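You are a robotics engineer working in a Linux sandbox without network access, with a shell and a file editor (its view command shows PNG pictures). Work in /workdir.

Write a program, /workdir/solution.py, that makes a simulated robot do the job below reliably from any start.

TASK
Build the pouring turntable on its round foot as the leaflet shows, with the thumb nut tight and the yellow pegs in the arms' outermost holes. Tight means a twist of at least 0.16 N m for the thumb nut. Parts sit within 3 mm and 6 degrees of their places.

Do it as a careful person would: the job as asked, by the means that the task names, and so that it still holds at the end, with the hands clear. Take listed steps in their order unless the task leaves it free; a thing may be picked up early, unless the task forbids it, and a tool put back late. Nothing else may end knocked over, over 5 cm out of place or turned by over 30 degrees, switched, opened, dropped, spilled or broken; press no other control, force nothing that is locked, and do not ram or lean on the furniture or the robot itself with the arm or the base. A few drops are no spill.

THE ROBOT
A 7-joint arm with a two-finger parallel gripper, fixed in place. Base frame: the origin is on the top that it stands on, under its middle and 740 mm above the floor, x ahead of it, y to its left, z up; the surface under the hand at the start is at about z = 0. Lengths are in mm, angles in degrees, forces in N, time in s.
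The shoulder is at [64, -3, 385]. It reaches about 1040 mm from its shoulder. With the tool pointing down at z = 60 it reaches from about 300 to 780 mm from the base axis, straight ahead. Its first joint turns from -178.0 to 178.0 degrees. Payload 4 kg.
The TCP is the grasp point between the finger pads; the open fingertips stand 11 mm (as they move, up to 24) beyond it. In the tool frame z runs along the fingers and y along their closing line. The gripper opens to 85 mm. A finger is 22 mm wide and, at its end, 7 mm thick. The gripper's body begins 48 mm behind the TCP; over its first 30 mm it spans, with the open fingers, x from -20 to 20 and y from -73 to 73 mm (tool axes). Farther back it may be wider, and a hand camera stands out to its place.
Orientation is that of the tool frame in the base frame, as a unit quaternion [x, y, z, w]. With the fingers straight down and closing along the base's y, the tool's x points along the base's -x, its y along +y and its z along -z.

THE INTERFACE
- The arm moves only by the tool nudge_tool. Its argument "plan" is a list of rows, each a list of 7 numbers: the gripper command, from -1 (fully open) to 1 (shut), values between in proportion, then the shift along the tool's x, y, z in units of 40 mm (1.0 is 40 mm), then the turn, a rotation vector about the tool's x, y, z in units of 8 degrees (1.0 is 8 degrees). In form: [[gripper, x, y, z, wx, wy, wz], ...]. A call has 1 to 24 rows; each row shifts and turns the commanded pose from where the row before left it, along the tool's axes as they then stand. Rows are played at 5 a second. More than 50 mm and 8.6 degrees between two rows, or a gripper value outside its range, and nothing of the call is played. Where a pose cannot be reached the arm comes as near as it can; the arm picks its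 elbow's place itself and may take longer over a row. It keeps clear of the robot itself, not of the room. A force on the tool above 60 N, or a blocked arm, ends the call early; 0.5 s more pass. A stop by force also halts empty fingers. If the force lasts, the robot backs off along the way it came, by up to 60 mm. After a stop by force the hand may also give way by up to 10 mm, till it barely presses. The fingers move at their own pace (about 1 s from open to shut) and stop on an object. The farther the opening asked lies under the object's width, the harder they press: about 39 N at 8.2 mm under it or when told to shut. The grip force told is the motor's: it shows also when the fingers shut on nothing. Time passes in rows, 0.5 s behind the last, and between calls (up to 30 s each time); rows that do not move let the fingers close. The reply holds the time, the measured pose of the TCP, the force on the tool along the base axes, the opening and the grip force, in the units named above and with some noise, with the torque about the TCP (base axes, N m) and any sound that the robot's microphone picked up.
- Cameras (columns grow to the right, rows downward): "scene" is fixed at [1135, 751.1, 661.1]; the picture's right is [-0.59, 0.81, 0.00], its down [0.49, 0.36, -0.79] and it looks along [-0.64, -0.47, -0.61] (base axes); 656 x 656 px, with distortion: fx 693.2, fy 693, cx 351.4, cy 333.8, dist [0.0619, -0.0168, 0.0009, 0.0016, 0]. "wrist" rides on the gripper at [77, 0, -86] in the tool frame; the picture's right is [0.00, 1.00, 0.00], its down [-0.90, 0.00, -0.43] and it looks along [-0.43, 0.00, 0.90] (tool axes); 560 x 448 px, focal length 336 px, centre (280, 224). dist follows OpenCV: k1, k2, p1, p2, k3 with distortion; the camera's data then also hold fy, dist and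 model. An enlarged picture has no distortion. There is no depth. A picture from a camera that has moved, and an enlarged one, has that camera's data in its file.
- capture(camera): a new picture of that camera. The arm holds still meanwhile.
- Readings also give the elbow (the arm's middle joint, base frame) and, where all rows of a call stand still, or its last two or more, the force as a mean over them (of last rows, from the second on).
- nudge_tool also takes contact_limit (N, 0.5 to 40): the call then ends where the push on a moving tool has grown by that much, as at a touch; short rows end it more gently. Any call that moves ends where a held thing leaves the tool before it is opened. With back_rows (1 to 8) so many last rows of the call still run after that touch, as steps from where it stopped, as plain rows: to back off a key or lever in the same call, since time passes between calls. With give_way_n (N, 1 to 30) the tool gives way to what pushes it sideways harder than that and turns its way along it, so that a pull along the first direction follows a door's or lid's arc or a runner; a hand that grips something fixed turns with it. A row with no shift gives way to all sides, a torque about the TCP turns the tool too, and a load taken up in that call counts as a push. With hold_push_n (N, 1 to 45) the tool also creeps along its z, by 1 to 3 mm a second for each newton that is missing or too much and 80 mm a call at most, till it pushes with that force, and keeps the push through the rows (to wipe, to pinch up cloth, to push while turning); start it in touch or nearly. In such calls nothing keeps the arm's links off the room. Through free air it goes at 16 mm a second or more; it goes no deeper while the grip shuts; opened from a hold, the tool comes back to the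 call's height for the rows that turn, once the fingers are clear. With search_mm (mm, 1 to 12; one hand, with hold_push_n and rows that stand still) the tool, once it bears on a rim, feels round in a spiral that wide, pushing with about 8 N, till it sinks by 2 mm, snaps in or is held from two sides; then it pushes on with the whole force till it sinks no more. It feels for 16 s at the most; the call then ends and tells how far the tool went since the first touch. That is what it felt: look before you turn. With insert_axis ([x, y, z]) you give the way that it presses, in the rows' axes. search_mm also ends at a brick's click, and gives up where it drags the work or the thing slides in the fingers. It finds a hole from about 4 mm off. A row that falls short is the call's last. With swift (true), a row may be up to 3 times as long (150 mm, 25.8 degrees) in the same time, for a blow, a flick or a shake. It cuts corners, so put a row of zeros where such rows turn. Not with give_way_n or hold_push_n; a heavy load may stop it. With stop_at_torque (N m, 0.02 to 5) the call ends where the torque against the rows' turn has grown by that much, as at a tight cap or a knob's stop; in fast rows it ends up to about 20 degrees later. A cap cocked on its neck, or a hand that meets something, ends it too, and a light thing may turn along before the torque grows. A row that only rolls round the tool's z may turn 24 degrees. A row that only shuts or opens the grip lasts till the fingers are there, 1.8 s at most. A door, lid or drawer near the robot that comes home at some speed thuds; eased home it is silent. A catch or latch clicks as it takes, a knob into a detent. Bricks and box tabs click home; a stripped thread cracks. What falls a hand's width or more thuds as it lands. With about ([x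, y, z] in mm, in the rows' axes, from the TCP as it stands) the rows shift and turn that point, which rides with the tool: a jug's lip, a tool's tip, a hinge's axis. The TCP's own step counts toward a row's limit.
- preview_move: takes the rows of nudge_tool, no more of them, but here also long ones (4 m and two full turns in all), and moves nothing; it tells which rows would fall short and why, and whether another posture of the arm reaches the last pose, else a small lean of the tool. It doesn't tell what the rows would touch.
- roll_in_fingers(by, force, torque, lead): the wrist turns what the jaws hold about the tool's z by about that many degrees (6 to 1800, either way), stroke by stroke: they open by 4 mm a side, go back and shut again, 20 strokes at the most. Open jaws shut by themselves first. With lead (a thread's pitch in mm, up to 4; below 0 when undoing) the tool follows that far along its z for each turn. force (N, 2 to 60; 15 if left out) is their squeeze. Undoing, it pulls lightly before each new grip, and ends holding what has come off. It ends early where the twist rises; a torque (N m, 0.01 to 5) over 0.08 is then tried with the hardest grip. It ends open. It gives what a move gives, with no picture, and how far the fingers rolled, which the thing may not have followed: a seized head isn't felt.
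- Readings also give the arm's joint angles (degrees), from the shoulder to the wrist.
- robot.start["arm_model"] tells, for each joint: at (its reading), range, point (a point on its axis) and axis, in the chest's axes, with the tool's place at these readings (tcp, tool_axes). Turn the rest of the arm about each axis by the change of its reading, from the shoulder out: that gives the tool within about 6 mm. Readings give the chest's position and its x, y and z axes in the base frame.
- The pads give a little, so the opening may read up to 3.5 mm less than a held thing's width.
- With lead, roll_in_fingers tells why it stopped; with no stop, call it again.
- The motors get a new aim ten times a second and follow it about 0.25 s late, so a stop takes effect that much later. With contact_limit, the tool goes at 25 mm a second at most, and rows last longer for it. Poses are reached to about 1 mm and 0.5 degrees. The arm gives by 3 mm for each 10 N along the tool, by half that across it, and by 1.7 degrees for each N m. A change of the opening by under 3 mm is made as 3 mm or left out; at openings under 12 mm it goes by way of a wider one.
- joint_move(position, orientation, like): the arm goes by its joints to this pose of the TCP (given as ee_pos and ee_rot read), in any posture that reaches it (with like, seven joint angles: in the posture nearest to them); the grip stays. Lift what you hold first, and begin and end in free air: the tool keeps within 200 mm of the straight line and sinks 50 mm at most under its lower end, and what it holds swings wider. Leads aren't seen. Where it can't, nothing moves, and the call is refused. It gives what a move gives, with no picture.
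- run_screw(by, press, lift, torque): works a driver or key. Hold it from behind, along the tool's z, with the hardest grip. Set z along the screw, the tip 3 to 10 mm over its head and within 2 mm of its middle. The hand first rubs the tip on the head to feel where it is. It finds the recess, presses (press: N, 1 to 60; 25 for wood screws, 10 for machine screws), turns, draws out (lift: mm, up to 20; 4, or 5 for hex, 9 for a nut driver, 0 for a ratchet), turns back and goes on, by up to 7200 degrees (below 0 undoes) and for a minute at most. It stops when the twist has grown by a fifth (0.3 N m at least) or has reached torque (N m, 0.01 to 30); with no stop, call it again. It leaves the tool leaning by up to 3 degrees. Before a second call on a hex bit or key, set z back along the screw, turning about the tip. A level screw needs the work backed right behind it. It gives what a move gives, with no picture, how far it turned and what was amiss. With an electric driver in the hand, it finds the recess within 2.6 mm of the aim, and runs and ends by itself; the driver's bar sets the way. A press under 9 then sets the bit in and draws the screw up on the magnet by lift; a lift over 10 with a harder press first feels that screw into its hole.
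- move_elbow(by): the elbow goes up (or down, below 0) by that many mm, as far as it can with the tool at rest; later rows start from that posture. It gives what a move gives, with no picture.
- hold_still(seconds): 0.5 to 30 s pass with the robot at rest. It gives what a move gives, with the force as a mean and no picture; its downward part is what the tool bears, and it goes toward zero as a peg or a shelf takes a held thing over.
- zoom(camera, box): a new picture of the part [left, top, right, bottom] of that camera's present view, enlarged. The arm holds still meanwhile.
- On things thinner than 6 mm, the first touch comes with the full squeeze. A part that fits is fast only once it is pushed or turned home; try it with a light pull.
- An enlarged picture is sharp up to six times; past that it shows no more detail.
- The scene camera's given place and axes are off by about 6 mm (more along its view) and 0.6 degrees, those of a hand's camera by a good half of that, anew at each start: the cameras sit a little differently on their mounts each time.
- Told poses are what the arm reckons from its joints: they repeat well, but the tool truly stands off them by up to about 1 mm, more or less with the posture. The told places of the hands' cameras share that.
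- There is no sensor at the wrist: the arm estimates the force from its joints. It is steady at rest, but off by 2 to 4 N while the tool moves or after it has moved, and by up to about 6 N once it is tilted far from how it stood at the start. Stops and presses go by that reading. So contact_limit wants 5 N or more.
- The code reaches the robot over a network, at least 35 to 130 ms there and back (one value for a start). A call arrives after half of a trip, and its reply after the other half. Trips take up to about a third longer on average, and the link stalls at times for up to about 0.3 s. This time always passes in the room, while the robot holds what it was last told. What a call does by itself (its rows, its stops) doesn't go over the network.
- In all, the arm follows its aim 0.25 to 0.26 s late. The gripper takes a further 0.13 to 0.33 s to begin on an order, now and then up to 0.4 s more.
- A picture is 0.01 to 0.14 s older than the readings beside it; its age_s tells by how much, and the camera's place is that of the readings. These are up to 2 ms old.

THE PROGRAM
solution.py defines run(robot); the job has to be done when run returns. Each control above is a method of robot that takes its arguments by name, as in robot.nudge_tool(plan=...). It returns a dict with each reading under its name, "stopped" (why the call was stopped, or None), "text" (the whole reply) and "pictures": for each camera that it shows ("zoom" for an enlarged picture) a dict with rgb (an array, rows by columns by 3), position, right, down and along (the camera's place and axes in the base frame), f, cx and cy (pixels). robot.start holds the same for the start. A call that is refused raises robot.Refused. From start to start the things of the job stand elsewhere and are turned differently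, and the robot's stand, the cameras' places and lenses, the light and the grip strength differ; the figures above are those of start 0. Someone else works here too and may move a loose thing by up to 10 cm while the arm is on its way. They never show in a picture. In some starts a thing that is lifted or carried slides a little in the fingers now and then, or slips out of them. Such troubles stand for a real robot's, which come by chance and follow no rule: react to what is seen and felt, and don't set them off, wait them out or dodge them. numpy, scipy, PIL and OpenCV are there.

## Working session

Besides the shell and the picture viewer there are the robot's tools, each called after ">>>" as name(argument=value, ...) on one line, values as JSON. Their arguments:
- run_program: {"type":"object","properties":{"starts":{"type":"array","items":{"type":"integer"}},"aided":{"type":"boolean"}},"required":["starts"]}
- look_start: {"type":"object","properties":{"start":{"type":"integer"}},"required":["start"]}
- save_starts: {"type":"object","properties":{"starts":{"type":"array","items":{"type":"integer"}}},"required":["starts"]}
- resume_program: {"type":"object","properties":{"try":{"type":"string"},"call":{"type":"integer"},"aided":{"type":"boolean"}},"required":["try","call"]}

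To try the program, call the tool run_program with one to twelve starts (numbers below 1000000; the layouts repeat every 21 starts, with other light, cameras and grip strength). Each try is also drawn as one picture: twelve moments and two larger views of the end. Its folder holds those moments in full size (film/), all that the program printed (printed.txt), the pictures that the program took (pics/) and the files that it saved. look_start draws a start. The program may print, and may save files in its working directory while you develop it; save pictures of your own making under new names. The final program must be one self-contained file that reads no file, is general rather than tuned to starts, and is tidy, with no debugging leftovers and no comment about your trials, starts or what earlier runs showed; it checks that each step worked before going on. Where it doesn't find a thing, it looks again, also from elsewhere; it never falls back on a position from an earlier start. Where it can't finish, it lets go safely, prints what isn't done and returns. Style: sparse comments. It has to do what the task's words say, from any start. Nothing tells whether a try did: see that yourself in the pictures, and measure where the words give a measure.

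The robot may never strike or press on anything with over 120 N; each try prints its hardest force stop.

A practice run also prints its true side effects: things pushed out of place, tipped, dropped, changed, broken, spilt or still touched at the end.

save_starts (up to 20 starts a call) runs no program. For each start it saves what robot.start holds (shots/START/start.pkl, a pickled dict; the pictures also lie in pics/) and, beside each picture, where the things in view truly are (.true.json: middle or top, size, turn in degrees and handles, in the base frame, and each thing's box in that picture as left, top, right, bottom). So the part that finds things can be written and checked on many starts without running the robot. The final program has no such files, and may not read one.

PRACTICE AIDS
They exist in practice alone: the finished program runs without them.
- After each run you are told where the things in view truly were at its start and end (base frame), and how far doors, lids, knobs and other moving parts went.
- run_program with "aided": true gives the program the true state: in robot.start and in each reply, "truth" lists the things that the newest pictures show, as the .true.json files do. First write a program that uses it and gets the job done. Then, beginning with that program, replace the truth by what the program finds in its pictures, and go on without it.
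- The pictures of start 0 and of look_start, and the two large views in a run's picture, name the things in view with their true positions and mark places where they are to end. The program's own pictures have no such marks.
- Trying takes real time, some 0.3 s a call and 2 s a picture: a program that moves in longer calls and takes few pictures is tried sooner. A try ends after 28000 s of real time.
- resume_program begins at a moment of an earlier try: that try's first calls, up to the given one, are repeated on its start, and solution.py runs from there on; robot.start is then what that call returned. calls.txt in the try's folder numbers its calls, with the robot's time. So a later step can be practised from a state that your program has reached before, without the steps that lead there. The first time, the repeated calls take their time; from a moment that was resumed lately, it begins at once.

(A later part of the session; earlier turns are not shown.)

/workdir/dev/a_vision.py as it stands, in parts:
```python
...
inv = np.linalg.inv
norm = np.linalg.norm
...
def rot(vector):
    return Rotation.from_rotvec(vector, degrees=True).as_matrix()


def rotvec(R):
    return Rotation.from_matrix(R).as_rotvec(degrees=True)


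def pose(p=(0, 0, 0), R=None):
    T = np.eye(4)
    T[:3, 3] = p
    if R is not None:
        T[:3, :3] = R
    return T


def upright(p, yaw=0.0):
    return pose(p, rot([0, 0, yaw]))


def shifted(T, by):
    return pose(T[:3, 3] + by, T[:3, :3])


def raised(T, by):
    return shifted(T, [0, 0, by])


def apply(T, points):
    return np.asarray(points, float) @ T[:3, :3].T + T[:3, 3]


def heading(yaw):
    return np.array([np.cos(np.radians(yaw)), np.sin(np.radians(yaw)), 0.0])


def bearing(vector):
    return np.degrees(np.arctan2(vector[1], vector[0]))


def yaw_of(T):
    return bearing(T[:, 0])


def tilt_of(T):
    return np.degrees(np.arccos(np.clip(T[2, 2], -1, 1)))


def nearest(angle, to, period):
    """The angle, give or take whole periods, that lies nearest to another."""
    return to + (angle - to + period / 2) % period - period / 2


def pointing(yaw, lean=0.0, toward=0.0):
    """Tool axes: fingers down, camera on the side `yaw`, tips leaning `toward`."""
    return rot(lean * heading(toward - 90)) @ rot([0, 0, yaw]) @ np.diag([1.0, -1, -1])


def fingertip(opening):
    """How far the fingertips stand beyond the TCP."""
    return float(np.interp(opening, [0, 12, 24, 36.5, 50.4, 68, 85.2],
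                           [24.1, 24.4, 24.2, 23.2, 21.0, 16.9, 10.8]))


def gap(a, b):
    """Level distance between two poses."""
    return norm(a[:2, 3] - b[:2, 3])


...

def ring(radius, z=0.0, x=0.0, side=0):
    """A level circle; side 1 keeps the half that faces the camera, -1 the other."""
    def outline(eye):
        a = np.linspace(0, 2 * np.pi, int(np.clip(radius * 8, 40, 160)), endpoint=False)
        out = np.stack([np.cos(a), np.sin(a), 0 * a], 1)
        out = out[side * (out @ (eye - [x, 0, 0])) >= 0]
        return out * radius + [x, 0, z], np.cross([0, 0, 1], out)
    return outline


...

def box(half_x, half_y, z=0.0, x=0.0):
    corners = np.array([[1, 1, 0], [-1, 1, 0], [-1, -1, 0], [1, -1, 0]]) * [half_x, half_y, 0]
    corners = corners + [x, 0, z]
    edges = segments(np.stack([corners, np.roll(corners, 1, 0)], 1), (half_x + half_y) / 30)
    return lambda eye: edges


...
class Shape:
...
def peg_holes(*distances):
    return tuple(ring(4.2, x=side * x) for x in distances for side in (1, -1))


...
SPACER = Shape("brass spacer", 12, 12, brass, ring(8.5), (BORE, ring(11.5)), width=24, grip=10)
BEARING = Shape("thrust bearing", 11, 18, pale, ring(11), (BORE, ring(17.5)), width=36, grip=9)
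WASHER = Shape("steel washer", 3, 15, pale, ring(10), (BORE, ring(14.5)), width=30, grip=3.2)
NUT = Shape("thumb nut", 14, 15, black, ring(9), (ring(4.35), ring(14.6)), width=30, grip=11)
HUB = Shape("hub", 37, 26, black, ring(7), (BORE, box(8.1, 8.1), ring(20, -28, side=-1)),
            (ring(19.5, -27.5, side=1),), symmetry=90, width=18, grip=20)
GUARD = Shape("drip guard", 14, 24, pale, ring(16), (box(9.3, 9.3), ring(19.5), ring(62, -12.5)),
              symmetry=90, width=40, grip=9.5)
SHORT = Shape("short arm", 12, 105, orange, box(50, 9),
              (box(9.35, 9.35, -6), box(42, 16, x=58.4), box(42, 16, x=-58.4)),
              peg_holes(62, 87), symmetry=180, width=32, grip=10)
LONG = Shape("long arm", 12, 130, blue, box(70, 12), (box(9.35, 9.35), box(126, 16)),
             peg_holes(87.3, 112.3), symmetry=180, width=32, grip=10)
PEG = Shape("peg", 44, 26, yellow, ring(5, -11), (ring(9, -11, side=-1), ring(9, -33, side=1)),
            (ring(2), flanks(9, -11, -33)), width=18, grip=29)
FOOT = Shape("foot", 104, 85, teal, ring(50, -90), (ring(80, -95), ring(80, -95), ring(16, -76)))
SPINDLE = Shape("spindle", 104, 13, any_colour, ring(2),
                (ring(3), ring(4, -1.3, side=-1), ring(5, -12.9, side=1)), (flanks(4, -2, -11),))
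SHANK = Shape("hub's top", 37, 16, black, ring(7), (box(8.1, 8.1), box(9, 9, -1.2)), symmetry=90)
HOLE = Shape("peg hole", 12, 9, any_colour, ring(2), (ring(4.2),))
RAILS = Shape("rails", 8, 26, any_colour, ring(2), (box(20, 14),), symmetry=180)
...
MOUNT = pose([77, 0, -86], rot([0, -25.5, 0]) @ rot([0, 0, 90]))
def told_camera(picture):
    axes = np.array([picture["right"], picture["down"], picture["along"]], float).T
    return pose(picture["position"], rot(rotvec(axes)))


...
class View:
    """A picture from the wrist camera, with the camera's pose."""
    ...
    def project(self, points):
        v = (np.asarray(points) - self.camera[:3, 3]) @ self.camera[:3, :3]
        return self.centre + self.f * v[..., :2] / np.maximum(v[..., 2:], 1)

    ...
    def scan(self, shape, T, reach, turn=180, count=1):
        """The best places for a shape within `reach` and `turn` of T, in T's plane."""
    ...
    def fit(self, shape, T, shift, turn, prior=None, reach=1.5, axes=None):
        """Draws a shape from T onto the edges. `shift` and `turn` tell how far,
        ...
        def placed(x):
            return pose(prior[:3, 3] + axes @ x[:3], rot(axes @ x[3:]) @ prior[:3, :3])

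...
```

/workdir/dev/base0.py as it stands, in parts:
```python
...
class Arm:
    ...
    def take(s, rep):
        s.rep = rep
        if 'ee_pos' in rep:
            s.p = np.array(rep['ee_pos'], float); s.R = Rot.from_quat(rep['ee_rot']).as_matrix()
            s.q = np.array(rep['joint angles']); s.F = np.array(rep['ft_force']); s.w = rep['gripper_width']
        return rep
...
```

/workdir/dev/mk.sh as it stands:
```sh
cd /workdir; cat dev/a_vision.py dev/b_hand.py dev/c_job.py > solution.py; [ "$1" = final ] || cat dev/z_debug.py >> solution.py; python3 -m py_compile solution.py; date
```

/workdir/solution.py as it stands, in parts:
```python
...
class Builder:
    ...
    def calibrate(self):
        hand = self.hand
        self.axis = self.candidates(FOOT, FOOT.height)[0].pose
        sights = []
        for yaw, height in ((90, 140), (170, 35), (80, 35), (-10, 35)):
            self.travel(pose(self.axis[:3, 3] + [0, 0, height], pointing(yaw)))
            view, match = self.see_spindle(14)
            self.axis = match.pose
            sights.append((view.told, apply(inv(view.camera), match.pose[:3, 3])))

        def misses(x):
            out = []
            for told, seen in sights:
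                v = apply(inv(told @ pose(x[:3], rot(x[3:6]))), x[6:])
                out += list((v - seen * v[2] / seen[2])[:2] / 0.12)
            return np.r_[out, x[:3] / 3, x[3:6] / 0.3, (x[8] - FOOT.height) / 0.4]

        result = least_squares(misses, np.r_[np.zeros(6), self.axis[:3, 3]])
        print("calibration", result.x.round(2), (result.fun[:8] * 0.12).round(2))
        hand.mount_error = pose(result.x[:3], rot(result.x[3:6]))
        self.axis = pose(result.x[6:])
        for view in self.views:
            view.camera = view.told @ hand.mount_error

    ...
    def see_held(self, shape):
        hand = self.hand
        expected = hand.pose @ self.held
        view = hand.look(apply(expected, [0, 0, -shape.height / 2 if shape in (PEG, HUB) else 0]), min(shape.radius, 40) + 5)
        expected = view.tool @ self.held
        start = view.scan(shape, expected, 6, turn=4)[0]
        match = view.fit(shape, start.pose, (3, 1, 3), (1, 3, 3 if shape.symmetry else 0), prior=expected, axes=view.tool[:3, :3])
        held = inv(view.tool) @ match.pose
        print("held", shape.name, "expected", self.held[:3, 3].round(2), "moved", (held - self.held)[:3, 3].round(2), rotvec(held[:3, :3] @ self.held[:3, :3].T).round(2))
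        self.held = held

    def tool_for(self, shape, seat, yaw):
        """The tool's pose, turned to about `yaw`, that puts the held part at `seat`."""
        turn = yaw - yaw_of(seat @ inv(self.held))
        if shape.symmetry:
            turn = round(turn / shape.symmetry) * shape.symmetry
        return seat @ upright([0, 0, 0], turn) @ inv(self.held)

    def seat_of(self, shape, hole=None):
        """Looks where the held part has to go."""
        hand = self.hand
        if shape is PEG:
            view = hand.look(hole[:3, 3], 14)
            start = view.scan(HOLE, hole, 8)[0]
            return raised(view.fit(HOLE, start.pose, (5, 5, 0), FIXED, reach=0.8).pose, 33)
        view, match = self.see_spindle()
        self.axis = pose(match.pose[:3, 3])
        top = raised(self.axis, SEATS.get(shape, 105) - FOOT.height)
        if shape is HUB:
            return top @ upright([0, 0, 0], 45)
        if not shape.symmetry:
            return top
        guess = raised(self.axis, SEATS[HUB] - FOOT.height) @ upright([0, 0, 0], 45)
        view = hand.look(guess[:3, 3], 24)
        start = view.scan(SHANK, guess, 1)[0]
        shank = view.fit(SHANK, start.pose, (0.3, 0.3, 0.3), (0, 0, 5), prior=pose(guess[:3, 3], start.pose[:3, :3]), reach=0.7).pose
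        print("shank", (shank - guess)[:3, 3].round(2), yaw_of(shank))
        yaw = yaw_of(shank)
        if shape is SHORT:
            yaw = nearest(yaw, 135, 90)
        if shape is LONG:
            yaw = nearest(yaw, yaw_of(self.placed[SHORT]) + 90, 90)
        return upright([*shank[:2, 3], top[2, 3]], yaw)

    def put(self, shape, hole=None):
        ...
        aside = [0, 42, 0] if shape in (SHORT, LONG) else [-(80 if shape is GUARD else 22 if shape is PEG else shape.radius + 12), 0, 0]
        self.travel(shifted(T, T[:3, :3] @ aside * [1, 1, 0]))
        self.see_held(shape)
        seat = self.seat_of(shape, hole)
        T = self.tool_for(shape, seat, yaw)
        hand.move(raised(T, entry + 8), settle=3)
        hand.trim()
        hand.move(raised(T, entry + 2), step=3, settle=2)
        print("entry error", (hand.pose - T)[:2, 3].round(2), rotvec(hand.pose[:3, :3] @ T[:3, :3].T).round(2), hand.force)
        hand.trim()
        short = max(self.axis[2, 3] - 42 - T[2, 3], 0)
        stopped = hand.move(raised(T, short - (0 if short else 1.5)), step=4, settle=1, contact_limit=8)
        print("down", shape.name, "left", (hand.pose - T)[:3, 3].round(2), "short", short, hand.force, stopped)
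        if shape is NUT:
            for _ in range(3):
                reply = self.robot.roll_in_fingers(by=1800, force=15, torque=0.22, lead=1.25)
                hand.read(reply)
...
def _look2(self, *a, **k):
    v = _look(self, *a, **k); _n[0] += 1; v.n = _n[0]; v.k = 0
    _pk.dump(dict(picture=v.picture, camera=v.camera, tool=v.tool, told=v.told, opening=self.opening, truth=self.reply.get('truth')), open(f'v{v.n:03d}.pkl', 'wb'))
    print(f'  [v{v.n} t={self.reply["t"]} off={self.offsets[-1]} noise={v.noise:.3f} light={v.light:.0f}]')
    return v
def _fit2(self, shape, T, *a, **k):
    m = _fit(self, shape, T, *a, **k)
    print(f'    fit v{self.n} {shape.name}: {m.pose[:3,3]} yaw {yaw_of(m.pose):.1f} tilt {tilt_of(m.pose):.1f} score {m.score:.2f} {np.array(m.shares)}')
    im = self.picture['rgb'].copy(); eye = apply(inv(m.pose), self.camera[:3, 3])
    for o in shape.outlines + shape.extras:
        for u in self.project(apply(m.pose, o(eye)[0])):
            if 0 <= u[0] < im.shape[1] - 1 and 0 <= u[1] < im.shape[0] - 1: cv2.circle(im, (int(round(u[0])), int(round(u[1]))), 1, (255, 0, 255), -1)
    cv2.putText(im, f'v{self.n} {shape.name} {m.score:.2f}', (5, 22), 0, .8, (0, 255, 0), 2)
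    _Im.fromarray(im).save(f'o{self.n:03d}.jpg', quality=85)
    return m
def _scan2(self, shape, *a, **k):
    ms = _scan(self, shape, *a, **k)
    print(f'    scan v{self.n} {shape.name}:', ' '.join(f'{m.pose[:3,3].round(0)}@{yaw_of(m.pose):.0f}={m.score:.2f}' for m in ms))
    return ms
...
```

```bash
cd /workdir; cp dev/c_job.py dev/old_c_job.txt; cat > dev/b_hand.py <<'E'


# ---------------------------------------------------------------- the hand

class Trouble(Exception):
    """A step that could not be done."""


class Hand:
    """Moves the tool to poses in the base frame and takes its pictures."""

    def __init__(self, robot):
        self.robot = robot
        self.command = -1.0
        self.mount_error = np.eye(4)
        self.offsets = []
        self.read(robot.start)
        self.aim = self.pose
        self.lens = robot.start["pictures"]["wrist"]
        model = robot.start["arm_model"]
        shoulder, elbow, wrist = (np.array(model["point"][i]) for i in (1, 3, 5))
        self.shoulder = np.r_[model["point"][0][:2], shoulder[2]] + robot.start["chest position"]
        self.upper_arm, self.forearm = norm(elbow - shoulder), norm(wrist - elbow)
        self.length = norm(model["tcp"] - wrist)

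    def read(self, reply):
        """Takes in a reply; tells why the move fell short, if it did."""
        self.reply = reply
        self.pose = pose(reply["ee_pos"], Rotation.from_quat(reply["ee_rot"]).as_matrix())
        self.opening = reply["gripper_width"]
        self.joints = reply["joint angles"]
        return reply["stopped"] or ("out of reach" if "out of reach" in reply["text"] else None)

    def outward(self, point):
        return bearing(point[:3] - self.shoulder)

    def wrist(self, T):
        return apply(T, [0, 0, -self.length]) - self.shoulder

    def reaches(self, T):
        return norm(self.wrist(T)) < self.upper_arm + self.forearm - 16

    def bend(self, T):
        """The wrist's bend in the arm's plane. Where it passes zero, the wrist flips over."""
        wrist = self.wrist(T)
        span = norm(wrist)
        cosine = (self.forearm ** 2 + span ** 2 - self.upper_arm ** 2) / (2 * self.forearm * span)
        forearm = np.arcsin(np.clip(cosine, -1, 1)) + np.arcsin(wrist[2] / span)
        return np.degrees(forearm - np.arctan2(T[:3, 2] @ heading(bearing(wrist)), -T[2, 2]))

    def comfortable(self, tip, yaw, beyond=0.0):
        """The pose, leaning no more than it must, whose point `beyond` the TCP is at `tip`."""
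        out = self.outward(tip)
        near = self.reaches(pose(tip + [0, 0, beyond], pointing(yaw)))
        toward = nearest(yaw, out + 180, 180) if near else out
        for lean in np.arange(0, 18 if near else 50, 0.5):
            T = pose(tip, pointing(yaw, lean, toward)) @ pose([0, 0, -beyond])
            if self.reaches(T) and self.bend(T) > 9:
                break
        return T

    def path(self, start, goal, twist, step):
        """Poses up to the goal, and the wrist's twist there; it turns away from its stop."""
        yaws = [nearest(yaw_of(T), self.outward(T[:, 3]) + by, 360) for T, by in ((start, twist), (goal, 0))]
        leans = [rot([0, 0, -yaw]) @ T[:3, :3] for yaw, T in zip(yaws, (start, goal))]
        swing, way = rotvec(leans[1] @ leans[0].T), goal[:3, 3] - start[:3, 3]
        if abs(nearest(yaws[1] - yaws[0], 0, 360)) < 5:
            yaws[1] = nearest(yaws[1], yaws[0], 360)
        count = int(max(norm(way) / step, (abs(yaws[1] - yaws[0]) + norm(swing)) / 8)) + 1
        poses = [pose(start[:3, 3] + t * way,
                      rot([0, 0, yaws[0] + t * (yaws[1] - yaws[0])]) @ rot(t * swing) @ leans[0])
                 for t in np.linspace(0, 1, count + 1)[1:]]
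        return poses, yaws[1] - self.outward(goal[:, 3])

    def play(self, poses, **options):
        """Runs through the poses; tells why it stopped, if it did."""
        for first in range(0, len(poses), 24):
            chain = [self.aim] + poses[first:first + 24]
            steps = [inv(a) @ b for a, b in zip(chain, chain[1:])]
            plan = [[self.command, *map(float, s[:3, 3] / 40), *map(float, rotvec(s[:3, :3]) / 8)]
                    for s in steps]
            stopped = self.read(self.robot.nudge_tool(plan=plan, **options))
            self.aim = self.pose if stopped or "hold_push_n" in options else chain[-1]
            if stopped:
                return stopped
        return None

    def feel(self, *goals, step=40.0, settle=0, **options):
        """Moves through the goals; tells why it stopped, if it did."""
        poses, twist = [self.aim], self.joints[6]
        for goal in goals:
            more, twist = self.path(poses[-1], goal, twist, step)
            poses += more
        return self.play(poses[1:] + poses[-1:] * settle, **options)

    def move(self, *goals, **options):
        stopped = self.feel(*goals, **options)
        if stopped:
            raise Trouble(f"the hand did not get there ({stopped})")
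        if options.get("settle"):
            self.trim()

    def trim(self):
        """Takes up the difference between where the resting tool is and where it was sent."""
        error = self.pose[:3, 3] - self.aim[:3, 3]
        twist = rotvec(self.pose[:3, :3] @ self.aim[:3, :3].T)
        self.aim = pose(self.aim[:3, 3] + 0.7 * error, rot(0.5 * twist) @ self.aim[:3, :3])

    def flipped(self):
        return abs(self.joints[4]) > 100 or self.joints[5] < -5

    def unflip(self, place):
        """Brings the wrist back to its usual side, at a place in free air."""
        out = self.outward(place)
        T = pose(place, pointing(out))
        self.read(self.robot.joint_move(position=[float(v) for v in place],
                                        orientation=Rotation.from_matrix(T[:3, :3]).as_quat().tolist(),
                                        like=[float(out), 15.0, 0.0, 115.0, 0.0, 45.0, 0.0]))
        self.aim = self.pose

    def set_opening(self, opening):
        self.command = float(np.clip(1 - opening / 42.5, -1, 1))

    def grip(self, opening):
        self.set_opening(opening)
        self.play([self.aim])

    def look(self, point=None, radius=0.0):
        """A picture, enlarged to `radius` round a point if one is given."""
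        if point is None:
            picture = self.robot.capture(camera="wrist")["pictures"]["wrist"]
        else:
            size = np.array(self.lens["rgb"].shape[1::-1])
            v = apply(inv(self.pose @ MOUNT @ self.mount_error), point)
            depth = max(v[2], 20)
            middle = [self.lens["cx"], self.lens["cy"]] + self.lens["f"] * v[:2] / depth
            half = size / 2 * np.clip(self.lens["f"] * radius / depth / (size[1] / 2), 1 / 6, 0.9)
            middle = np.clip(middle, half, size - half)
            corners = [int(round(c)) for c in np.r_[middle - half, middle + half]]
            picture = self.robot.zoom(camera="wrist", box=corners)["pictures"]["zoom"]
        told = told_camera(picture)
        self.offsets.append(self.pose[:3, 3] - (told @ inv(MOUNT))[:3, 3])
        told = shifted(told, np.median(self.offsets, axis=0))
        view = View(picture, told @ self.mount_error, self.opening)
        view.told, view.tool = told, told @ inv(MOUNT)
        return view
E
cat > dev/c_job.py <<'E'


# ---------------------------------------------------------------- the job

STACK = (SPACER, BEARING, HUB, GUARD, SHORT, LONG, WASHER, NUT)
ARMS = (SHORT, LONG)
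SEATS = {SPACER: 40.0, BEARING: 51.0, HUB: 88.0, GUARD: 75.0, SHORT: 87.0, LONG: 87.0,
         WASHER: 91.0, NUT: 106.0, PEG: 120.0}          # heights of the parts' tops when in place
PEG_HOLES = ((0, 87.0), (0, -87.0), (112.3, 0), (-112.3, 0))    # in the long arm's frame
PIN = 11.0                  # length of a peg's pin
BOARD, RACK, RAIL = 9.0, 12.0, 17.0     # heights at which loose parts stand
STAND = (120.0, 216.0)      # corner of the robot's plate, which overhangs the table
PALM = 42.0                 # room between the fingers, behind the TCP
CRUISE = 175.0
ARM_HOLD = 32.0             # the arms are held this far from their middles
FIXED = (0, 0, 0)
SURVEYS = (((560, 320, 90), (230, 340, 90)),
           ((600, 300, 20), (400, 420, 90), (190, 400, 120)),
           ((520, 170, -40), (330, 300, 160), (130, 380, 60)))


class Builder:
    def __init__(self, robot):
        self.robot = robot
        self.hand = Hand(robot)
        self.views = []
        self.axis = None        # the spindle's top
        self.held = None        # the held part's pose in the tool frame
        self.placed = {}
        self.pegs_in = 0

    def travel(self, goal):
        hand = self.hand
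        if hand.flipped():
            hand.move(raised(hand.aim, max(CRUISE - hand.aim[2, 3], 0)))
            place = hand.shoulder * [1, 1, 0] + 330 * heading(hand.outward(hand.aim[:, 3])) + [0, 0, 260]
            hand.move(pose(place, hand.aim[:3, :3]))
            hand.unflip(place)
        top = max(hand.aim[2, 3], goal[2, 3], CRUISE if gap(hand.aim, goal) > 60 else 0)
        ways = []
        for end in (hand.aim, goal):
            if top - end[2, 3] > 1:
                ways.append(raised(end, top - end[2, 3]))
        hand.move(*ways, goal, settle=3)

    # ---- finding things

    def survey(self, places):
        self.views = []
        self.hand.set_opening(85)
        for x, y, yaw in places:
            self.travel(pose([x, y, 325], pointing(yaw)))
            self.views.append(self.hand.look())

    def candidates(self, shape, top):
        found = []
        for view in self.views:
            middle = view.tool[:3, 3] - 30 * view.tool[:3, 0]
            found += view.scan(shape, pose([middle[0], middle[1], top]), 360, count=8 if shape is PEG else 2)
        distinct = []
        for match in sorted(found, key=lambda m: -m.score):
            if match.score > 0.35 and all(gap(match.pose, other) > 15 for other in distinct):
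                distinct.append(match.pose)
        return distinct

    def see_spindle(self, reach=10):
        view = self.hand.look(self.axis[:3, 3] - [0, 0, 5], SPINDLE.radius + reach / 2)
        start = view.scan(SPINDLE, self.axis, reach)[0]
        match = view.fit(SPINDLE, start.pose, (5, 5, 0), FIXED, reach=0.8)
        if match.score < 0.55:
            raise Trouble("the spindle is not where it was")
        self.axis = pose(match.pose[:3, 3])
        return view

    def calibrate(self):
        """Finds the spindle, and from several sights of it the camera's true place on the hand."""
        hand = self.hand
        self.axis = self.candidates(FOOT, FOOT.height)[0]
        sights = []
        for yaw, height in ((90, 140), (170, 35), (80, 35), (-10, 35)):
            self.travel(pose(self.axis[:3, 3] + [0, 0, height], pointing(yaw)))
            view = self.see_spindle(14)
            sights.append((view.told, apply(inv(view.camera), self.axis[:3, 3])))

        def misses(x):
            out = []
            for told, seen in sights:
                v = apply(inv(told @ pose(x[:3], rot(x[3:6]))), x[6:])
                out += list((v - seen * v[2] / seen[2])[:2] / 0.12)
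            return np.r_[out, x[:3] / 3, x[3:6] / 0.3, (x[8] - FOOT.height) / 0.4]

        result = least_squares(misses, np.r_[np.zeros(6), self.axis[:3, 3]])
        note("calibration", result.x.round(2), (result.fun[:8] * 0.12).round(2))
        hand.mount_error = pose(result.x[:3], rot(result.x[3:6]))
        self.axis = pose(result.x[6:])
        for view in self.views:
            view.camera = view.told @ hand.mount_error

    def measure(self, shape, guess, reach=14):
        """The part's pose from a close picture, or None if it is not there."""
        if shape in ARMS:
            view = self.hand.look()
        else:
            view = self.hand.look(guess[:3, 3] - [0, 0, shape.height / 3], shape.radius + 0.7 * reach)
        turn = (0, 0, 5 if shape.symmetry else 0)
        start = view.scan(shape, guess, reach, turn=12 if shape in ARMS else 45)[0]
        match = view.fit(shape, start.pose, (5, 5, 5), turn)
        if match.score < 0.6:
            return None
        for level in (0, BOARD, RACK if shape is PEG else RAIL):
            off = level + shape.height - match.pose[2, 3]
            if abs(off) < 1.5:
                ray = match.pose[:3, 3] - view.camera[:3, 3]
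                match = view.fit(shape, shifted(match.pose, ray * off / ray[2]), (5, 5, 0.2), turn)
                break
        self.close_view = view
        return match.pose

    def close_look(self, shape, guess):
        T = self.grasp_pose(shape, guess)
        self.hand.set_opening(85 if shape in ARMS else shape.width + 30)
        height = 95 if gap(T, self.axis) > self.stack_radius() + 75 else CRUISE
        self.travel(raised(T, max(height - T[2, 3], 45)))
        return self.measure(shape, guess)

    def stack_radius(self):
        return 130 if SHORT in self.placed else 62 if GUARD in self.placed else 20

    def find(self, shape):
        top = shape.height + (RAIL if shape is WASHER else RACK if shape is PEG else BOARD)
        for places in (None,) + SURVEYS:
            if places:
                self.survey(places)
            guesses = [g for g in self.candidates(shape, top) if all(gap(g, t) > 12 for t in self.taken)]
            for guess in guesses[:3 if places else 1]:
                if shape in ARMS and lean_of(self.grasp_pose(shape, guess)) > 10:
                    guess = self.pull_in(shape, guess)
                part = self.close_look(shape, guess)
                if part is not None and gap(part, self.axis) > 10:
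                    return part
            self.taken = []
        raise Trouble(f"the {shape.name} was not found")

    # ---- picking up

    def grasp_pose(self, shape, part, yaw=None):
        hand = self.hand
        tip = part[:3, 3] - [0, 0, shape.grip]
        if yaw is None:
            yaw = hand.outward(tip)
        if shape is HUB:
            yaw = nearest(yaw_of(part), yaw, 90)
        if shape in ARMS:
            yaw = nearest(yaw_of(part), yaw + 70, 180)
            tip = tip - ARM_HOLD * heading(yaw)
        T = hand.comfortable(tip, yaw, fingertip(shape.width))
        dip = 11 * abs(T[2, 0]) + (shape.width / 2 + 9) * abs(T[2, 1])
        return raised(T, max(dip - 1, 0))

    def pull_in(self, shape, part):
        """Slides an arm that lies too far out for a straight grip toward the robot."""
        hand = self.hand
        across = nearest(yaw_of(part) + 90, hand.outward(part[:3, 3]), 180)
        out = heading(across)
        need = 0
        while lean_of(self.grasp_pose(shape, shifted(part, -need * out))) > 3 and need < 95:
            need += 5
        corner = part[:3, 3] + out * (shape.width / 2 + 13) - [0, 0, 9]
        for lean in range(10, 50):
            behind = pose(corner, pointing(across, lean, across)) @ pose([11, 0, -fingertip(60)])
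            if hand.reaches(behind):
                break
        hand.set_opening(60)
        self.travel(shifted(behind, -50 * behind[:3, 2] + [0, 0, 10]))
        hand.move(raised(behind, 14), behind, step=10, contact_limit=8)
        hand.move(shifted(behind, -(need + 7) * out), step=10)
        hand.move(shifted(hand.aim, 8 * out), shifted(hand.aim, 8 * out + [0, 0, 50]))
        return shifted(part, -need * out)

    def holds(self, shape):
        return self.hand.command == 1 and -4 < self.hand.opening - shape.width < 2.5

    def pick(self, shape):
        hand = self.hand
        part = self.find(shape)
        yaw = None
        if shape is WASHER and part[2, 3] > RAIL:
            rails = self.close_view.scan(RAILS, raised(part, -shape.height), 3)[0]
            yaw = nearest(yaw_of(rails.pose) + 90, hand.outward(part[:, 3]) - 30, 180)
        T = self.grasp_pose(shape, part, yaw)
        hand.set_opening(shape.width + 10)
        hand.move(raised(T, min(shape.grip + 8, 35)), settle=2)
        hand.move(T, step=8, settle=1, contact_limit=8)
        hand.grip(0)
        note("picked", shape.name, hand.opening, (hand.pose[:3, 3] - T[:3, 3]).round(2), "lean", round(lean_of(T), 1), "bend", round(hand.bend(T), 1))
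        if not self.holds(shape):
            raise Trouble(f"the fingers missed the {shape.name}")
        self.taken.append(part)
        held = inv(hand.pose) @ part
        up = held[:3, 2] * [1, 0, 1]
        held[:3, :3] = rot(np.degrees(np.cross(held[:3, 2], up / norm(up)))) @ held[:3, :3]
        held[1, 3] = 0
        self.held = held
        lift = raised(hand.aim, 25)
        hand.move(lift, step=10)
        overlap = STAND[1] + 12 + (62 if shape is GUARD else shape.radius) - part[1, 3]
        if overlap > 0 and part[0, 3] < STAND[0] + 75:
            hand.move(shifted(lift, [0, overlap, 0]), step=20)

    # ---- putting in place

    def see_held(self, shape):
        """Measures how the part lies in the fingers."""
        hand = self.hand
        middle = apply(hand.pose @ self.held, [0, 0, -shape.height / 2 if shape in (PEG, HUB) else 0])
        view = hand.look(middle, min(shape.radius, 40) + 6)
        expected = view.tool @ self.held
        axes = view.tool[:3, :3]
        yaw = 3 if shape.symmetry else 0
        start = view.scan(shape, expected, 6, turn=4)[0]
        match = view.fit(shape, start.pose, (3, 1, 3), (1, 3, yaw), prior=expected, axes=axes)
        if tilt_of(inv(expected) @ match.pose) < 2:
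            match = view.fit(shape, match.pose, (3, 1, 3), (0.1, 0.1, yaw), prior=expected, axes=axes, reach=0.7)
        held = inv(view.tool) @ match.pose
        note("held", shape.name, "expected", self.held[:3, 3].round(2), "moved", (held - self.held)[:3, 3].round(2),
             rotvec(held[:3, :3] @ self.held[:3, :3].T).round(2), round(match.score, 2))
        self.held = held

    def tool_for(self, shape, seat, yaw):
        """The tool's pose, turned to about `yaw`, that puts the held part at `seat`."""
        turn = yaw - yaw_of(seat @ inv(self.held))
        if shape.symmetry:
            turn = round(turn / shape.symmetry) * shape.symmetry
        return seat @ upright([0, 0, 0], turn) @ inv(self.held)

    def expected_seat(self, shape):
        out = self.hand.outward(self.axis[:, 3])
        if shape is PEG:
            return self.peg_seat(self.pegs_in)
        yaw = out + 45
        if shape in (GUARD, SHORT):
            yaw = nearest(yaw_of(self.placed[HUB]), yaw, 90)
        if shape is LONG:
            yaw = yaw_of(self.placed[SHORT]) + 90
        return upright([*self.axis[:2, 3], SEATS[shape]], yaw)

    def peg_seat(self, index):
        hole = apply(self.placed[LONG], [*PEG_HOLES[index], 0])
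        return pose([hole[0], hole[1], SEATS[PEG]])

    def see_cross(self):
        """Looks how the arms are turned on the spindle."""
        view = self.hand.look()
        guess = upright([*self.axis[:2, 3], SEATS[LONG]], yaw_of(self.placed[LONG]))
        start = view.scan(CROSS, guess, 3, turn=90)[0]
        match = view.fit(CROSS, start.pose, (1, 1, 1), (0.3, 0.3, 5), prior=pose(guess[:3, 3], start.pose[:3, :3]))
        if match.score < 0.5:
            raise Trouble("the arms are not where they were")
        self.placed[LONG] = match.pose

    def see_seat(self, shape):
        """Looks where the held part has to go."""
        hand = self.hand
        if shape is PEG:
            hole = raised(self.expected_seat(PEG), PIN - PEG.height)
            view = hand.look(hole[:3, 3], 14)
            match = view.fit(HOLE, view.scan(HOLE, hole, 8)[0].pose, (5, 5, 0), FIXED, reach=0.8)
            if match.score < 0.5:
                raise Trouble("the peg's hole was not seen")
            return raised(match.pose, PEG.height - PIN)
        self.see_spindle()
        seat = self.expected_seat(shape)
        if shape in (GUARD, SHORT, LONG):
            guess = upright([*self.axis[:2, 3], SEATS[HUB]], yaw_of(seat))
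            view = hand.look(guess[:3, 3], 24)
            start = view.scan(SHANK, guess, 1)[0].pose
            shank = view.fit(SHANK, start, (0.3, 0.3, 0.3), (0, 0, 5), prior=pose(guess[:3, 3], start[:3, :3]), reach=0.7).pose
            note("shank", (shank - guess)[:3, 3].round(2), round(yaw_of(shank) - yaw_of(guess), 2))
            seat = upright([*shank[:2, 3], SEATS[shape]], yaw_of(shank))
        return seat

    def put(self, shape):
        hand = self.hand
        seat = self.expected_seat(shape)
        yaw = hand.outward(seat[:, 3]) + (0 if shape is PEG else 30)
        if shape is PEG:
            entry = PIN
            T = self.tool_for(shape, seat, yaw)
            if hand.bend(T) < 9:
                yaw += 90
        else:
            entry = self.axis[2, 3] - seat[2, 3] + shape.height
        if shape is LONG:
            yaw -= 60
        T = raised(self.tool_for(shape, seat, yaw), entry + 12)
        aside = [0, 42, 0] if shape in ARMS else [-(80 if shape is GUARD else 22 if shape is PEG else shape.radius + 12), 0, 0]
        self.travel(shifted(T, T[:3, :3] @ aside * [1, 1, 0]))
        if not self.holds(shape):
            raise Trouble(f"the {shape.name} left the fingers")
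        self.see_held(shape)
        seat = self.see_seat(shape)
        T = self.tool_for(shape, seat, yaw)
        hand.move(raised(T, entry + 8), settle=3)
        hand.move(raised(T, entry + 2), step=3, settle=2)
        note("entry error", (hand.pose - T)[:2, 3].round(2), rotvec(hand.pose[:3, :3] @ T[:3, :3].T).round(2))
        short = max(self.axis[2, 3] - PALM - T[2, 3], 0)
        stopped = hand.feel(raised(T, short or -1.5), step=4, settle=1, contact_limit=8)
        left = hand.pose[2, 3] - T[2, 3] - short
        note("down", shape.name, "left", (hand.pose - T)[:3, 3].round(2), "short", round(short, 1), bool(stopped))
        if left > (10 if shape is NUT else 2):
            for _ in range(1):
                hand.play([hand.aim] * 3, hold_push_n=8, search_mm=3)
                note("searched", (hand.pose - T)[:3, 3].round(2))
            stopped = hand.feel(raised(hand.aim, T[2, 3] - hand.aim[2, 3] - 1.5), step=4, settle=1, contact_limit=8)
            left = hand.pose[2, 3] - T[2, 3] - short
            note("down again", (hand.pose - T)[:3, 3].round(2))
            if left > (10 if shape is NUT else 2):
                raise Trouble(f"the {shape.name} did not go down")
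        if shape is NUT:
            self.tighten()
        hand.grip(shape.width + 10)
        self.held = None
        hand.move(raised(hand.aim, max(150 - hand.aim[2, 3], 45)), step=20, settle=2)
        view = hand.look(apply(seat, [0, 0, -15 if shape is PEG else 0]), min(shape.radius, 60) + 10)
        start = view.scan(shape, seat, 4, turn=45)[0]
        match = view.fit(shape, start.pose, (0.3, 0.3, 5), (1, 1, 5 if shape.symmetry else 0), prior=seat)
        note("placed", shape.name, (match.pose - seat)[:3, 3].round(2), rotvec(match.pose[:3, :3] @ seat[:3, :3].T).round(2), round(match.score, 2))
        self.placed[shape] = match.pose

    def tighten(self):
        hand = self.hand
        for _ in range(6):
            stopped = hand.read(self.robot.roll_in_fingers(by=1800, force=15, torque=0.22, lead=1.25))
            hand.aim = hand.pose
            if stopped:
                break

    def recover(self, shape):
        hand = self.hand
        if not self.holds(shape):
            self.held = None
            self.views = []
            hand.grip(max(hand.opening, shape.width) + 10)
        hand.feel(raised(hand.aim, max(CRUISE - hand.aim[2, 3], 0)), step=20)

    def install(self, shape):
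        for _ in range(4):
            try:
                if shape is PEG:
                    self.travel(pose(self.axis[:3, 3] + [0, 0, 190], pointing(60)))
                    self.see_cross()
                if self.held is None:
                    self.pick(shape)
                return self.put(shape)
            except Trouble as trouble:
                print(f"{shape.name}: {trouble}")
                self.recover(shape)
        raise Trouble(f"the {shape.name} is not in place")

    def build(self):
        self.taken = []
        self.survey(SURVEYS[0])
        self.calibrate()
        for shape in STACK:
            self.install(shape)
        for self.pegs_in in range(len(PEG_HOLES)):
            self.install(PEG)
        self.travel(raised(self.hand.aim, 80))


def run(robot):
    try:
        Builder(robot).build()
    except Trouble as trouble:
        print("Not done:", trouble)
E
python3 - <<'E'
s=open('/workdir/dev/a_vision.py').read()
s=s.replace('''def nearest(angle''','''def lean_of(tool):
    return 180 - tilt_of(tool)


def nearest(angle''')
s=s.replace('''def ring(radius, z=0.0, x=0.0, side=0):''','''def ring(radius, z=0.0, x=0.0, y=0.0, side=0):''')
s=s.replace('''out[side * (out @ (eye - [x, 0, 0])) >= 0]
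        return out * radius + [x, 0, z]''','''out[side * (out @ (eye - [x, y, 0])) >= 0]
        return out * radius + [x, y, z]''')
s=s.replace('''def box(half_x, half_y, z=0.0, x=0.0):''','''def box(half_x, half_y, z=0.0, x=0.0, y=0.0):''')
s=s.replace("corners = corners + [x, 0, z]","corners = corners + [x, y, z]")
s=s.replace('''GUARD = Shape("drip guard", 14, 24, pale, ring(16), (box(9.3, 9.3), ring(19.5), ring(62, -12.5)),
              symmetry=90, width=40, grip=9.5)''','''GUARD = Shape("drip guard", 14, 26, pale, ring(16), (box(9.3, 9.3), ring(19.5)), (ring(62, -12.5),),
              symmetry=90, width=40, grip=9.5)''')
s=s.replace('''SPINDLE = Shape(''','''CROSS = Shape("crossed arms", 12, 130, blue, box(70, 12),
              (box(126, 16), box(16, 42, y=58.4), box(16, 42, y=-58.4)),
              peg_holes(87.3) + (ring(4.2, y=62), ring(4.2, y=-62)), symmetry=180)
SPINDLE = Shape(''')
open('/workdir/dev/a_vision.py','w').write(s)
E
cat > dev/z_debug.py <<'E'


# ---- debug hooks
import pickle as _pk, time as _time
from PIL import Image as _Im
np.set_printoptions(suppress=True, linewidth=220, precision=2)
_n = [0]
_log = open('log.txt', 'a')
_t0 = _time.time()
def _w(*a):
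    _log.write(' '.join(str(x) for x in a) + '\n'); _log.flush()
def note(*a):
    _w('*', *a)
_print = print
def print(*a):
    _w('PRINT', *a); _print(*a)
_fit, _scan, _look, _read = View.fit, View.scan, Hand.look, Hand.read
def _look2(self, *a, **k):
    v = _look(self, *a, **k); _n[0] += 1; v.n = _n[0]; v.k = 0
    _pk.dump(dict(picture=v.picture, camera=v.camera, tool=v.tool, told=v.told, opening=self.opening, truth=self.reply.get('truth')), open(f'v{v.n:03d}.pkl', 'wb'))
    _w(f'  [v{v.n} t={self.reply["t"]} real={_time.time() - _t0:.0f} off={self.offsets[-1]} noise={v.noise:.3f} light={v.light:.0f}]')
    return v
def _fit2(self, shape, T, *a, **k):
    m = _fit(self, shape, T, *a, **k)
    _w(f'    fit v{self.n} {shape.name}: {m.pose[:3,3]} yaw {yaw_of(m.pose):.1f} tilt {tilt_of(m.pose):.1f} score {m.score:.2f} {np.array(m.shares)}')
    im = self.picture['rgb'].copy(); eye = apply(inv(m.pose), self.camera[:3, 3])
    for o in shape.outlines + shape.extras:
        for u in self.project(apply(m.pose, o(eye)[0])):
            if 0 <= u[0] < im.shape[1] - 1 and 0 <= u[1] < im.shape[0] - 1: cv2.circle(im, (int(round(u[0])), int(round(u[1]))), 1, (255, 0, 255), -1)
    cv2.putText(im, f'v{self.n} {shape.name} {m.score:.2f}', (5, 22), 0, .8, (0, 255, 0), 2)
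    _Im.fromarray(im).save(f'o{self.n:03d}.jpg', quality=85)
    return m
def _scan2(self, shape, *a, **k):
    ms = _scan(self, shape, *a, **k)
    _w(f'    scan v{self.n} {shape.name}:', ' '.join(f'{m.pose[:3,3].round(0)}@{yaw_of(m.pose):.0f}={m.score:.2f}' for m in ms))
    return ms
def _read2(self, reply):
    r = _read(self, reply)
    extra = [l for l in reply['text'].split('\n') if not l.startswith(('t:', 'ee_', 'ft_', 'torque', 'gripper_', 'joint', 'elbow', 'chest', 'mean force'))]
    _w('  >> t', reply['t'], reply['ee_pos'], f'yaw {yaw_of(self.pose):.0f} F', reply['ft_force'], 'w', reply['gripper_width'], 'j', [int(j) for j in self.joints], ('!! ' + str([e[:170] for e in extra])) if extra else '')
    return r
View.fit, View.scan, Hand.look, Hand.read = _fit2, _scan2, _look2, _read2
E
sh dev/mk.sh; cat dev/t1.py
```

```text
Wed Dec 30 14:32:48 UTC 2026
import sys,pickle,json,time;sys.path.insert(0,'dev')
from a_vision import *
np.set_printoptions(suppress=True,linewidth=200,precision=2)
N={'brass spacer':SPACER,'thrust bearing':BEARING,'steel washer':WASHER,'thumb nut':NUT,'turntable hub':HUB,'drip guard':GUARD,'short turntable arm':SHORT,'long turntable arm':LONG,'canvas peg':PEG,'turntable foot':FOOT}
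out={}
for s in range(20):
    d=pickle.load(open(f'shots/{s}/start.pkl','rb'));k=d['pictures']['wrist'];v=View(k,told_camera(k),85)
    tr=json.load(open(f'shots/{s}/pics/000_wrist.true.json'))['things']
    for n,sh in N.items():
        T=[t for t in tr if t['name']==n]
        if not T: continue
        c=np.array(d['ee_pos'])+[60,0,0];c[2]=T[0]['foot_top_z'][1];t0=time.time()
        ms=v.scan(sh,pose(c),330,count=6 if sh is PEG else 3);dt=time.time()-t0
        good=[m.score for m in ms if min(norm(m.pose[:2,3]-t['centre'][:2]) for t in T)<12];bad=[m.score for m in ms if min(norm(m.pose[:2,3]-t['centre'][:2]) for t in T)>=12]
        out.setdefault(n,[]).append(f"{s}:{min(good) if good else 0:.2f}/{max(bad):.2f}"+(f'x{len(good)}' if sh is PEG else ''))
        out[n+' t']=[f'{dt:.2f}']
for n,x in out.items(): print(n,' '.join(x))
```

>>> run_program(starts=[0,4])

```text
start 0: the program ran to its end; ended at 14 s after 8 calls; force stops 0; side effects: none; picture: runs/006_start0/film.png
truly, at the start (base frame, mm): turntable foot middle [437.0, 211.0, 52.0], turned 170.0 degrees; brass spacer middle [273.0, 385.0, 15.0], turned 171.0 degrees; thrust bearing middle [262.0, 316.0, 15.0], turned 171.0 degrees; turntable hub middle [248.0, 227.0, 27.0], turned -169.0 degrees; drip guard middle [121.0, 251.0, 16.0], turned -179.0 degrees; short turntable arm middle [774.0, 273.0, 15.0], turned -74.0 degrees; long turntable arm middle [851.0, 295.0, 15.0], turned -74.0 degrees; steel washer middle [188.0, 403.0, 19.0], turned 171.0 degrees; canvas peg middle [658.0, 334.0, 34.0], turned -164.0 degrees; canvas peg middle [674.0, 277.0, 34.0], turned -164.0 degrees; canvas peg middle [690.0, 219.0, 34.0], turned -164.0 degrees; canvas peg middle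 [707.0, 161.0, 34.0], turned -164.0 degrees; thumb nut middle [103.0, 401.0, 16.0], turned 171.0 degrees; parts board middle [174.0, 299.0, 9.0], turned 171.0 degrees
truly, at the end (base frame, mm): turntable foot middle [421.0, 122.0, 52.0], turned 171.0 degrees; brass spacer middle [273.0, 385.0, 15.0], turned 171.0 degrees; thrust bearing middle [262.0, 316.0, 15.0], turned 171.0 degrees; turntable hub middle [248.0, 227.0, 27.0], turned -169.0 degrees; drip guard middle [121.0, 251.0, 16.0], turned -179.0 degrees; short turntable arm middle [774.0, 273.0, 15.0], turned -74.0 degrees; long turntable arm middle [851.0, 295.0, 15.0], turned -74.0 degrees; steel washer middle [188.0, 403.0, 19.0], turned 171.0 degrees; canvas peg middle [658.0, 334.0, 34.0], turned -164.0 degrees; canvas peg middle [674.0, 277.0, 34.0], turned -164.0 degrees; canvas peg middle [690.0, 219.0, 34.0], turned -164.0 degrees; canvas peg middle [707.0, 161.0, 34.0], turned -164.0 degrees; thumb nut middle [103.0, 401.0, 16.0], turned 171.0 degrees; turntable leaflet middle [389.0, -65.0, 133.0], turned -175.0 degrees; parts board middle [174.0, 299.0, 9.0], turned 171.0 degrees; parts board middle [764.0, 270.0, 12.0], turned -164.0 degrees
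Not done: the spindle is not where it was

start 4: the program ran to its end; ended at 19 s after 9 calls; force stops 0; side effects: none; picture: runs/006_start4/film.png
truly, at the start (base frame, mm): turntable foot middle [401.0, 225.0, 52.0], turned 174.0 degrees; brass spacer middle [226.0, 415.0, 15.0], turned -180.0 degrees; thrust bearing middle [226.0, 345.0, 15.0], turned -180.0 degrees; turntable hub middle [227.0, 255.0, 27.0], turned -160.0 degrees; drip guard middle [97.0, 260.0, 16.0], turned -170.0 degrees; short turntable arm middle [747.0, 258.0, 15.0], turned -95.0 degrees; long turntable arm middle [827.0, 251.0, 15.0], turned -95.0 degrees; steel washer middle [139.0, 420.0, 19.0], turned -180.0 degrees; canvas peg middle [661.0, 355.0, 34.0], turned 175.0 degrees; canvas peg middle [655.0, 296.0, 34.0], turned 175.0 degrees; canvas peg middle [650.0, 236.0, 34.0], turned 175.0 degrees; canvas peg middle [645.0, 176.0, 34.0], turned 175.0 degrees; thumb nut middle [56.0, 405.0, 16.0], turned -180.0 degrees; turntable leaflet middle [459.0, -76.0, 133.0], turned 177.0 degrees
truly, at the end (base frame, mm): turntable foot middle [418.0, 161.0, 52.0], turned 177.0 degrees; brass spacer middle [226.0, 415.0, 15.0], turned -180.0 degrees; thrust bearing middle [226.0, 345.0, 15.0], turned -180.0 degrees; turntable hub middle [227.0, 255.0, 27.0], turned -160.0 degrees; drip guard middle [97.0, 260.0, 16.0], turned -170.0 degrees; short turntable arm middle [747.0, 258.0, 15.0], turned -95.0 degrees; long turntable arm middle [827.0, 251.0, 15.0], turned -95.0 degrees; steel washer middle [139.0, 420.0, 19.0], turned -180.0 degrees; canvas peg middle [661.0, 355.0, 34.0], turned 175.0 degrees; canvas peg middle [655.0, 296.0, 34.0], turned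 175.0 degrees; canvas peg middle [650.0, 236.0, 34.0], turned 175.0 degrees; canvas peg middle [645.0, 176.0, 34.0], turned 175.0 degrees; thumb nut middle [56.0, 405.0, 16.0], turned -180.0 degrees; turntable leaflet middle [459.0, -76.0, 133.0], turned 177.0 degrees; parts board middle [141.0, 315.0, 9.0], turned -180.0 degrees; parts board middle [737.0, 258.0, 12.0], turned 175.0 degrees
Not done: the spindle is not where it was
```

```bash
cd /workdir; cut -c1-200 runs/006_start0/log.txt; echo; cut -c1-200 runs/006_start4/log.txt; cat runs/006_start0/calls.txt; ls runs/006_start0
```

```text
  >> t 0.0 [266.8, 367.6, 328.3] yaw 180 F [0.0, 0.0, 0.0] w 85.2 j [55, 20, -6, 97, 2, 62, 117] 
  >> t 3.8 [560.7, 320.3, 324.8] yaw 90 F [0.2, -1.1, -0.3] w 85.2 j [39, 42, 15, 58, -11, 79, 64] 
  [v1 t=3.8 real=2 off=[1.09 0.34 0.12] noise=0.073 light=152]
  >> t 6.8 [229.6, 340.1, 325.0] yaw 90 F [2.2, -1.1, 0.2] w 85.2 j [73, 14, 12, 105, -3, 60, 30] 
  [v2 t=6.8 real=4 off=[0.69 0.38 0.23] noise=0.072 light=142]
    scan v1 foot: [442. 215. 104.]@0=0.72 [419. 219. 104.]@0=0.16
    scan v2 foot: [437. 216. 104.]@0=0.60 [428. 233. 104.]@0=0.13
  >> t 10.2 [442.0, 215.4, 243.8] yaw 90 F [-0.2, -0.5, 0.8] w 85.2 j [42, 28, 19, 102, -11, 50, 71] 
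  [v3 t=10.2 real=6 off=[ 1.09  0.38 -0.07] noise=0.046 light=89]
    scan v3 spindle: [439. 213. 104.]@0=0.96
    fit v3 spindle: [439.33 212.81 104.  ] yaw -0.0 tilt 0.0 score 0.95 [1.   1.   1.   0.81]
  >> t 14.3 [440.0, 213.3, 139.4] yaw 170 F [0.1, -0.8, 0.5] w 85.2 j [28, 38, 0, 108, 1, 32, 139] 
  [v4 t=14.3 real=9 off=[0.67 0.3  0.17] noise=0.038 light=141]
    scan v4 spindle: [425. 199. 104.]@0=0.10
    fit v4 spindle: [425.18 199.28 104.  ] yaw -0.0 tilt 0.0 score 0.12 [0.1  0.05 0.05 0.28]
PRINT Not done: the spindle is not where it was

  >> t 0.0 [542.1, -35.1, 327.9] yaw 180 F [0.0, 0.0, 0.0] w 85.2 j [23, 32, 45, 86, -23, 71, -154] 
  >> t 5.4 [555.6, 215.9, 327.2] yaw 11 F [1.5, 1.5, -1.3] w 85.2 j [22, 35, -2, 72, 2, 73, -14] 
  >> t 8.7 [560.6, 319.9, 324.5] yaw 90 F [-1.1, -1.3, 1.8] w 85.2 j [23, 44, -20, 57, 14, 80, 48] 
  [v1 t=8.7 real=5 off=[-0.98  0.26 -0.25] noise=0.049 light=156]
  >> t 11.8 [230.0, 339.7, 325.5] yaw 90 F [0.3, 0.7, 0.6] w 85.2 j [41, 17, -28, 104, 9, 60, 17] 
  [v2 t=11.8 real=7 off=[-0.93  0.31 -0.11] noise=0.058 light=167]
    scan v1 foot: [397. 219. 104.]@0=0.61 [407. 236. 104.]@0=0.21
    scan v2 foot: [408. 218. 104.]@0=0.62 [399. 235. 104.]@0=0.20
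  >> t 15.1 [408.7, 217.7, 244.3] yaw 90 F [0.8, -0.1, 0.2] w 85.2 j [17, 26, -20, 106, 11, 48, 46] 
  [v3 t=15.1 real=9 off=[-1.28 -0.13  0.12] noise=0.023 light=109]
    scan v3 spindle: [403. 222. 104.]@0=0.82
    fit v3 spindle: [403.02 222.49 104.  ] yaw -0.0 tilt 0.0 score 0.57 [0.45 0.3  0.7  0.81]
  >> t 19.2 [403.2, 222.6, 138.6] yaw 170 F [0.6, -0.7, 0.2] w 85.2 j [11, 42, -32, 112, 37, 36, 102] 
  [v4 t=19.2 real=12 off=[-1.37  0.32  0.11] noise=0.022 light=88]
    scan v4 spindle: [394. 235. 104.]@0=0.18
    fit v4 spindle: [394.39 234.95 104.  ] yaw -0.0 tilt 0.0 score 0.16 [0.2  0.15 0.1  0.19]
PRINT Not done: the spindle is not where it was
1 3.8 s nudge_tool
2 3.8 s capture
3 6.8 s nudge_tool
4 6.9 s capture
5 10.2 s nudge_tool
6 10.3 s zoom
7 14.3 s nudge_tool
8 14.4 s zoom
calls.txt
film
film.png
log.txt
o003.jpg
o004.jpg
pics
printed.txt
solution.py
v001.pkl
v002.pkl
v003.pkl
v004.pkl
```

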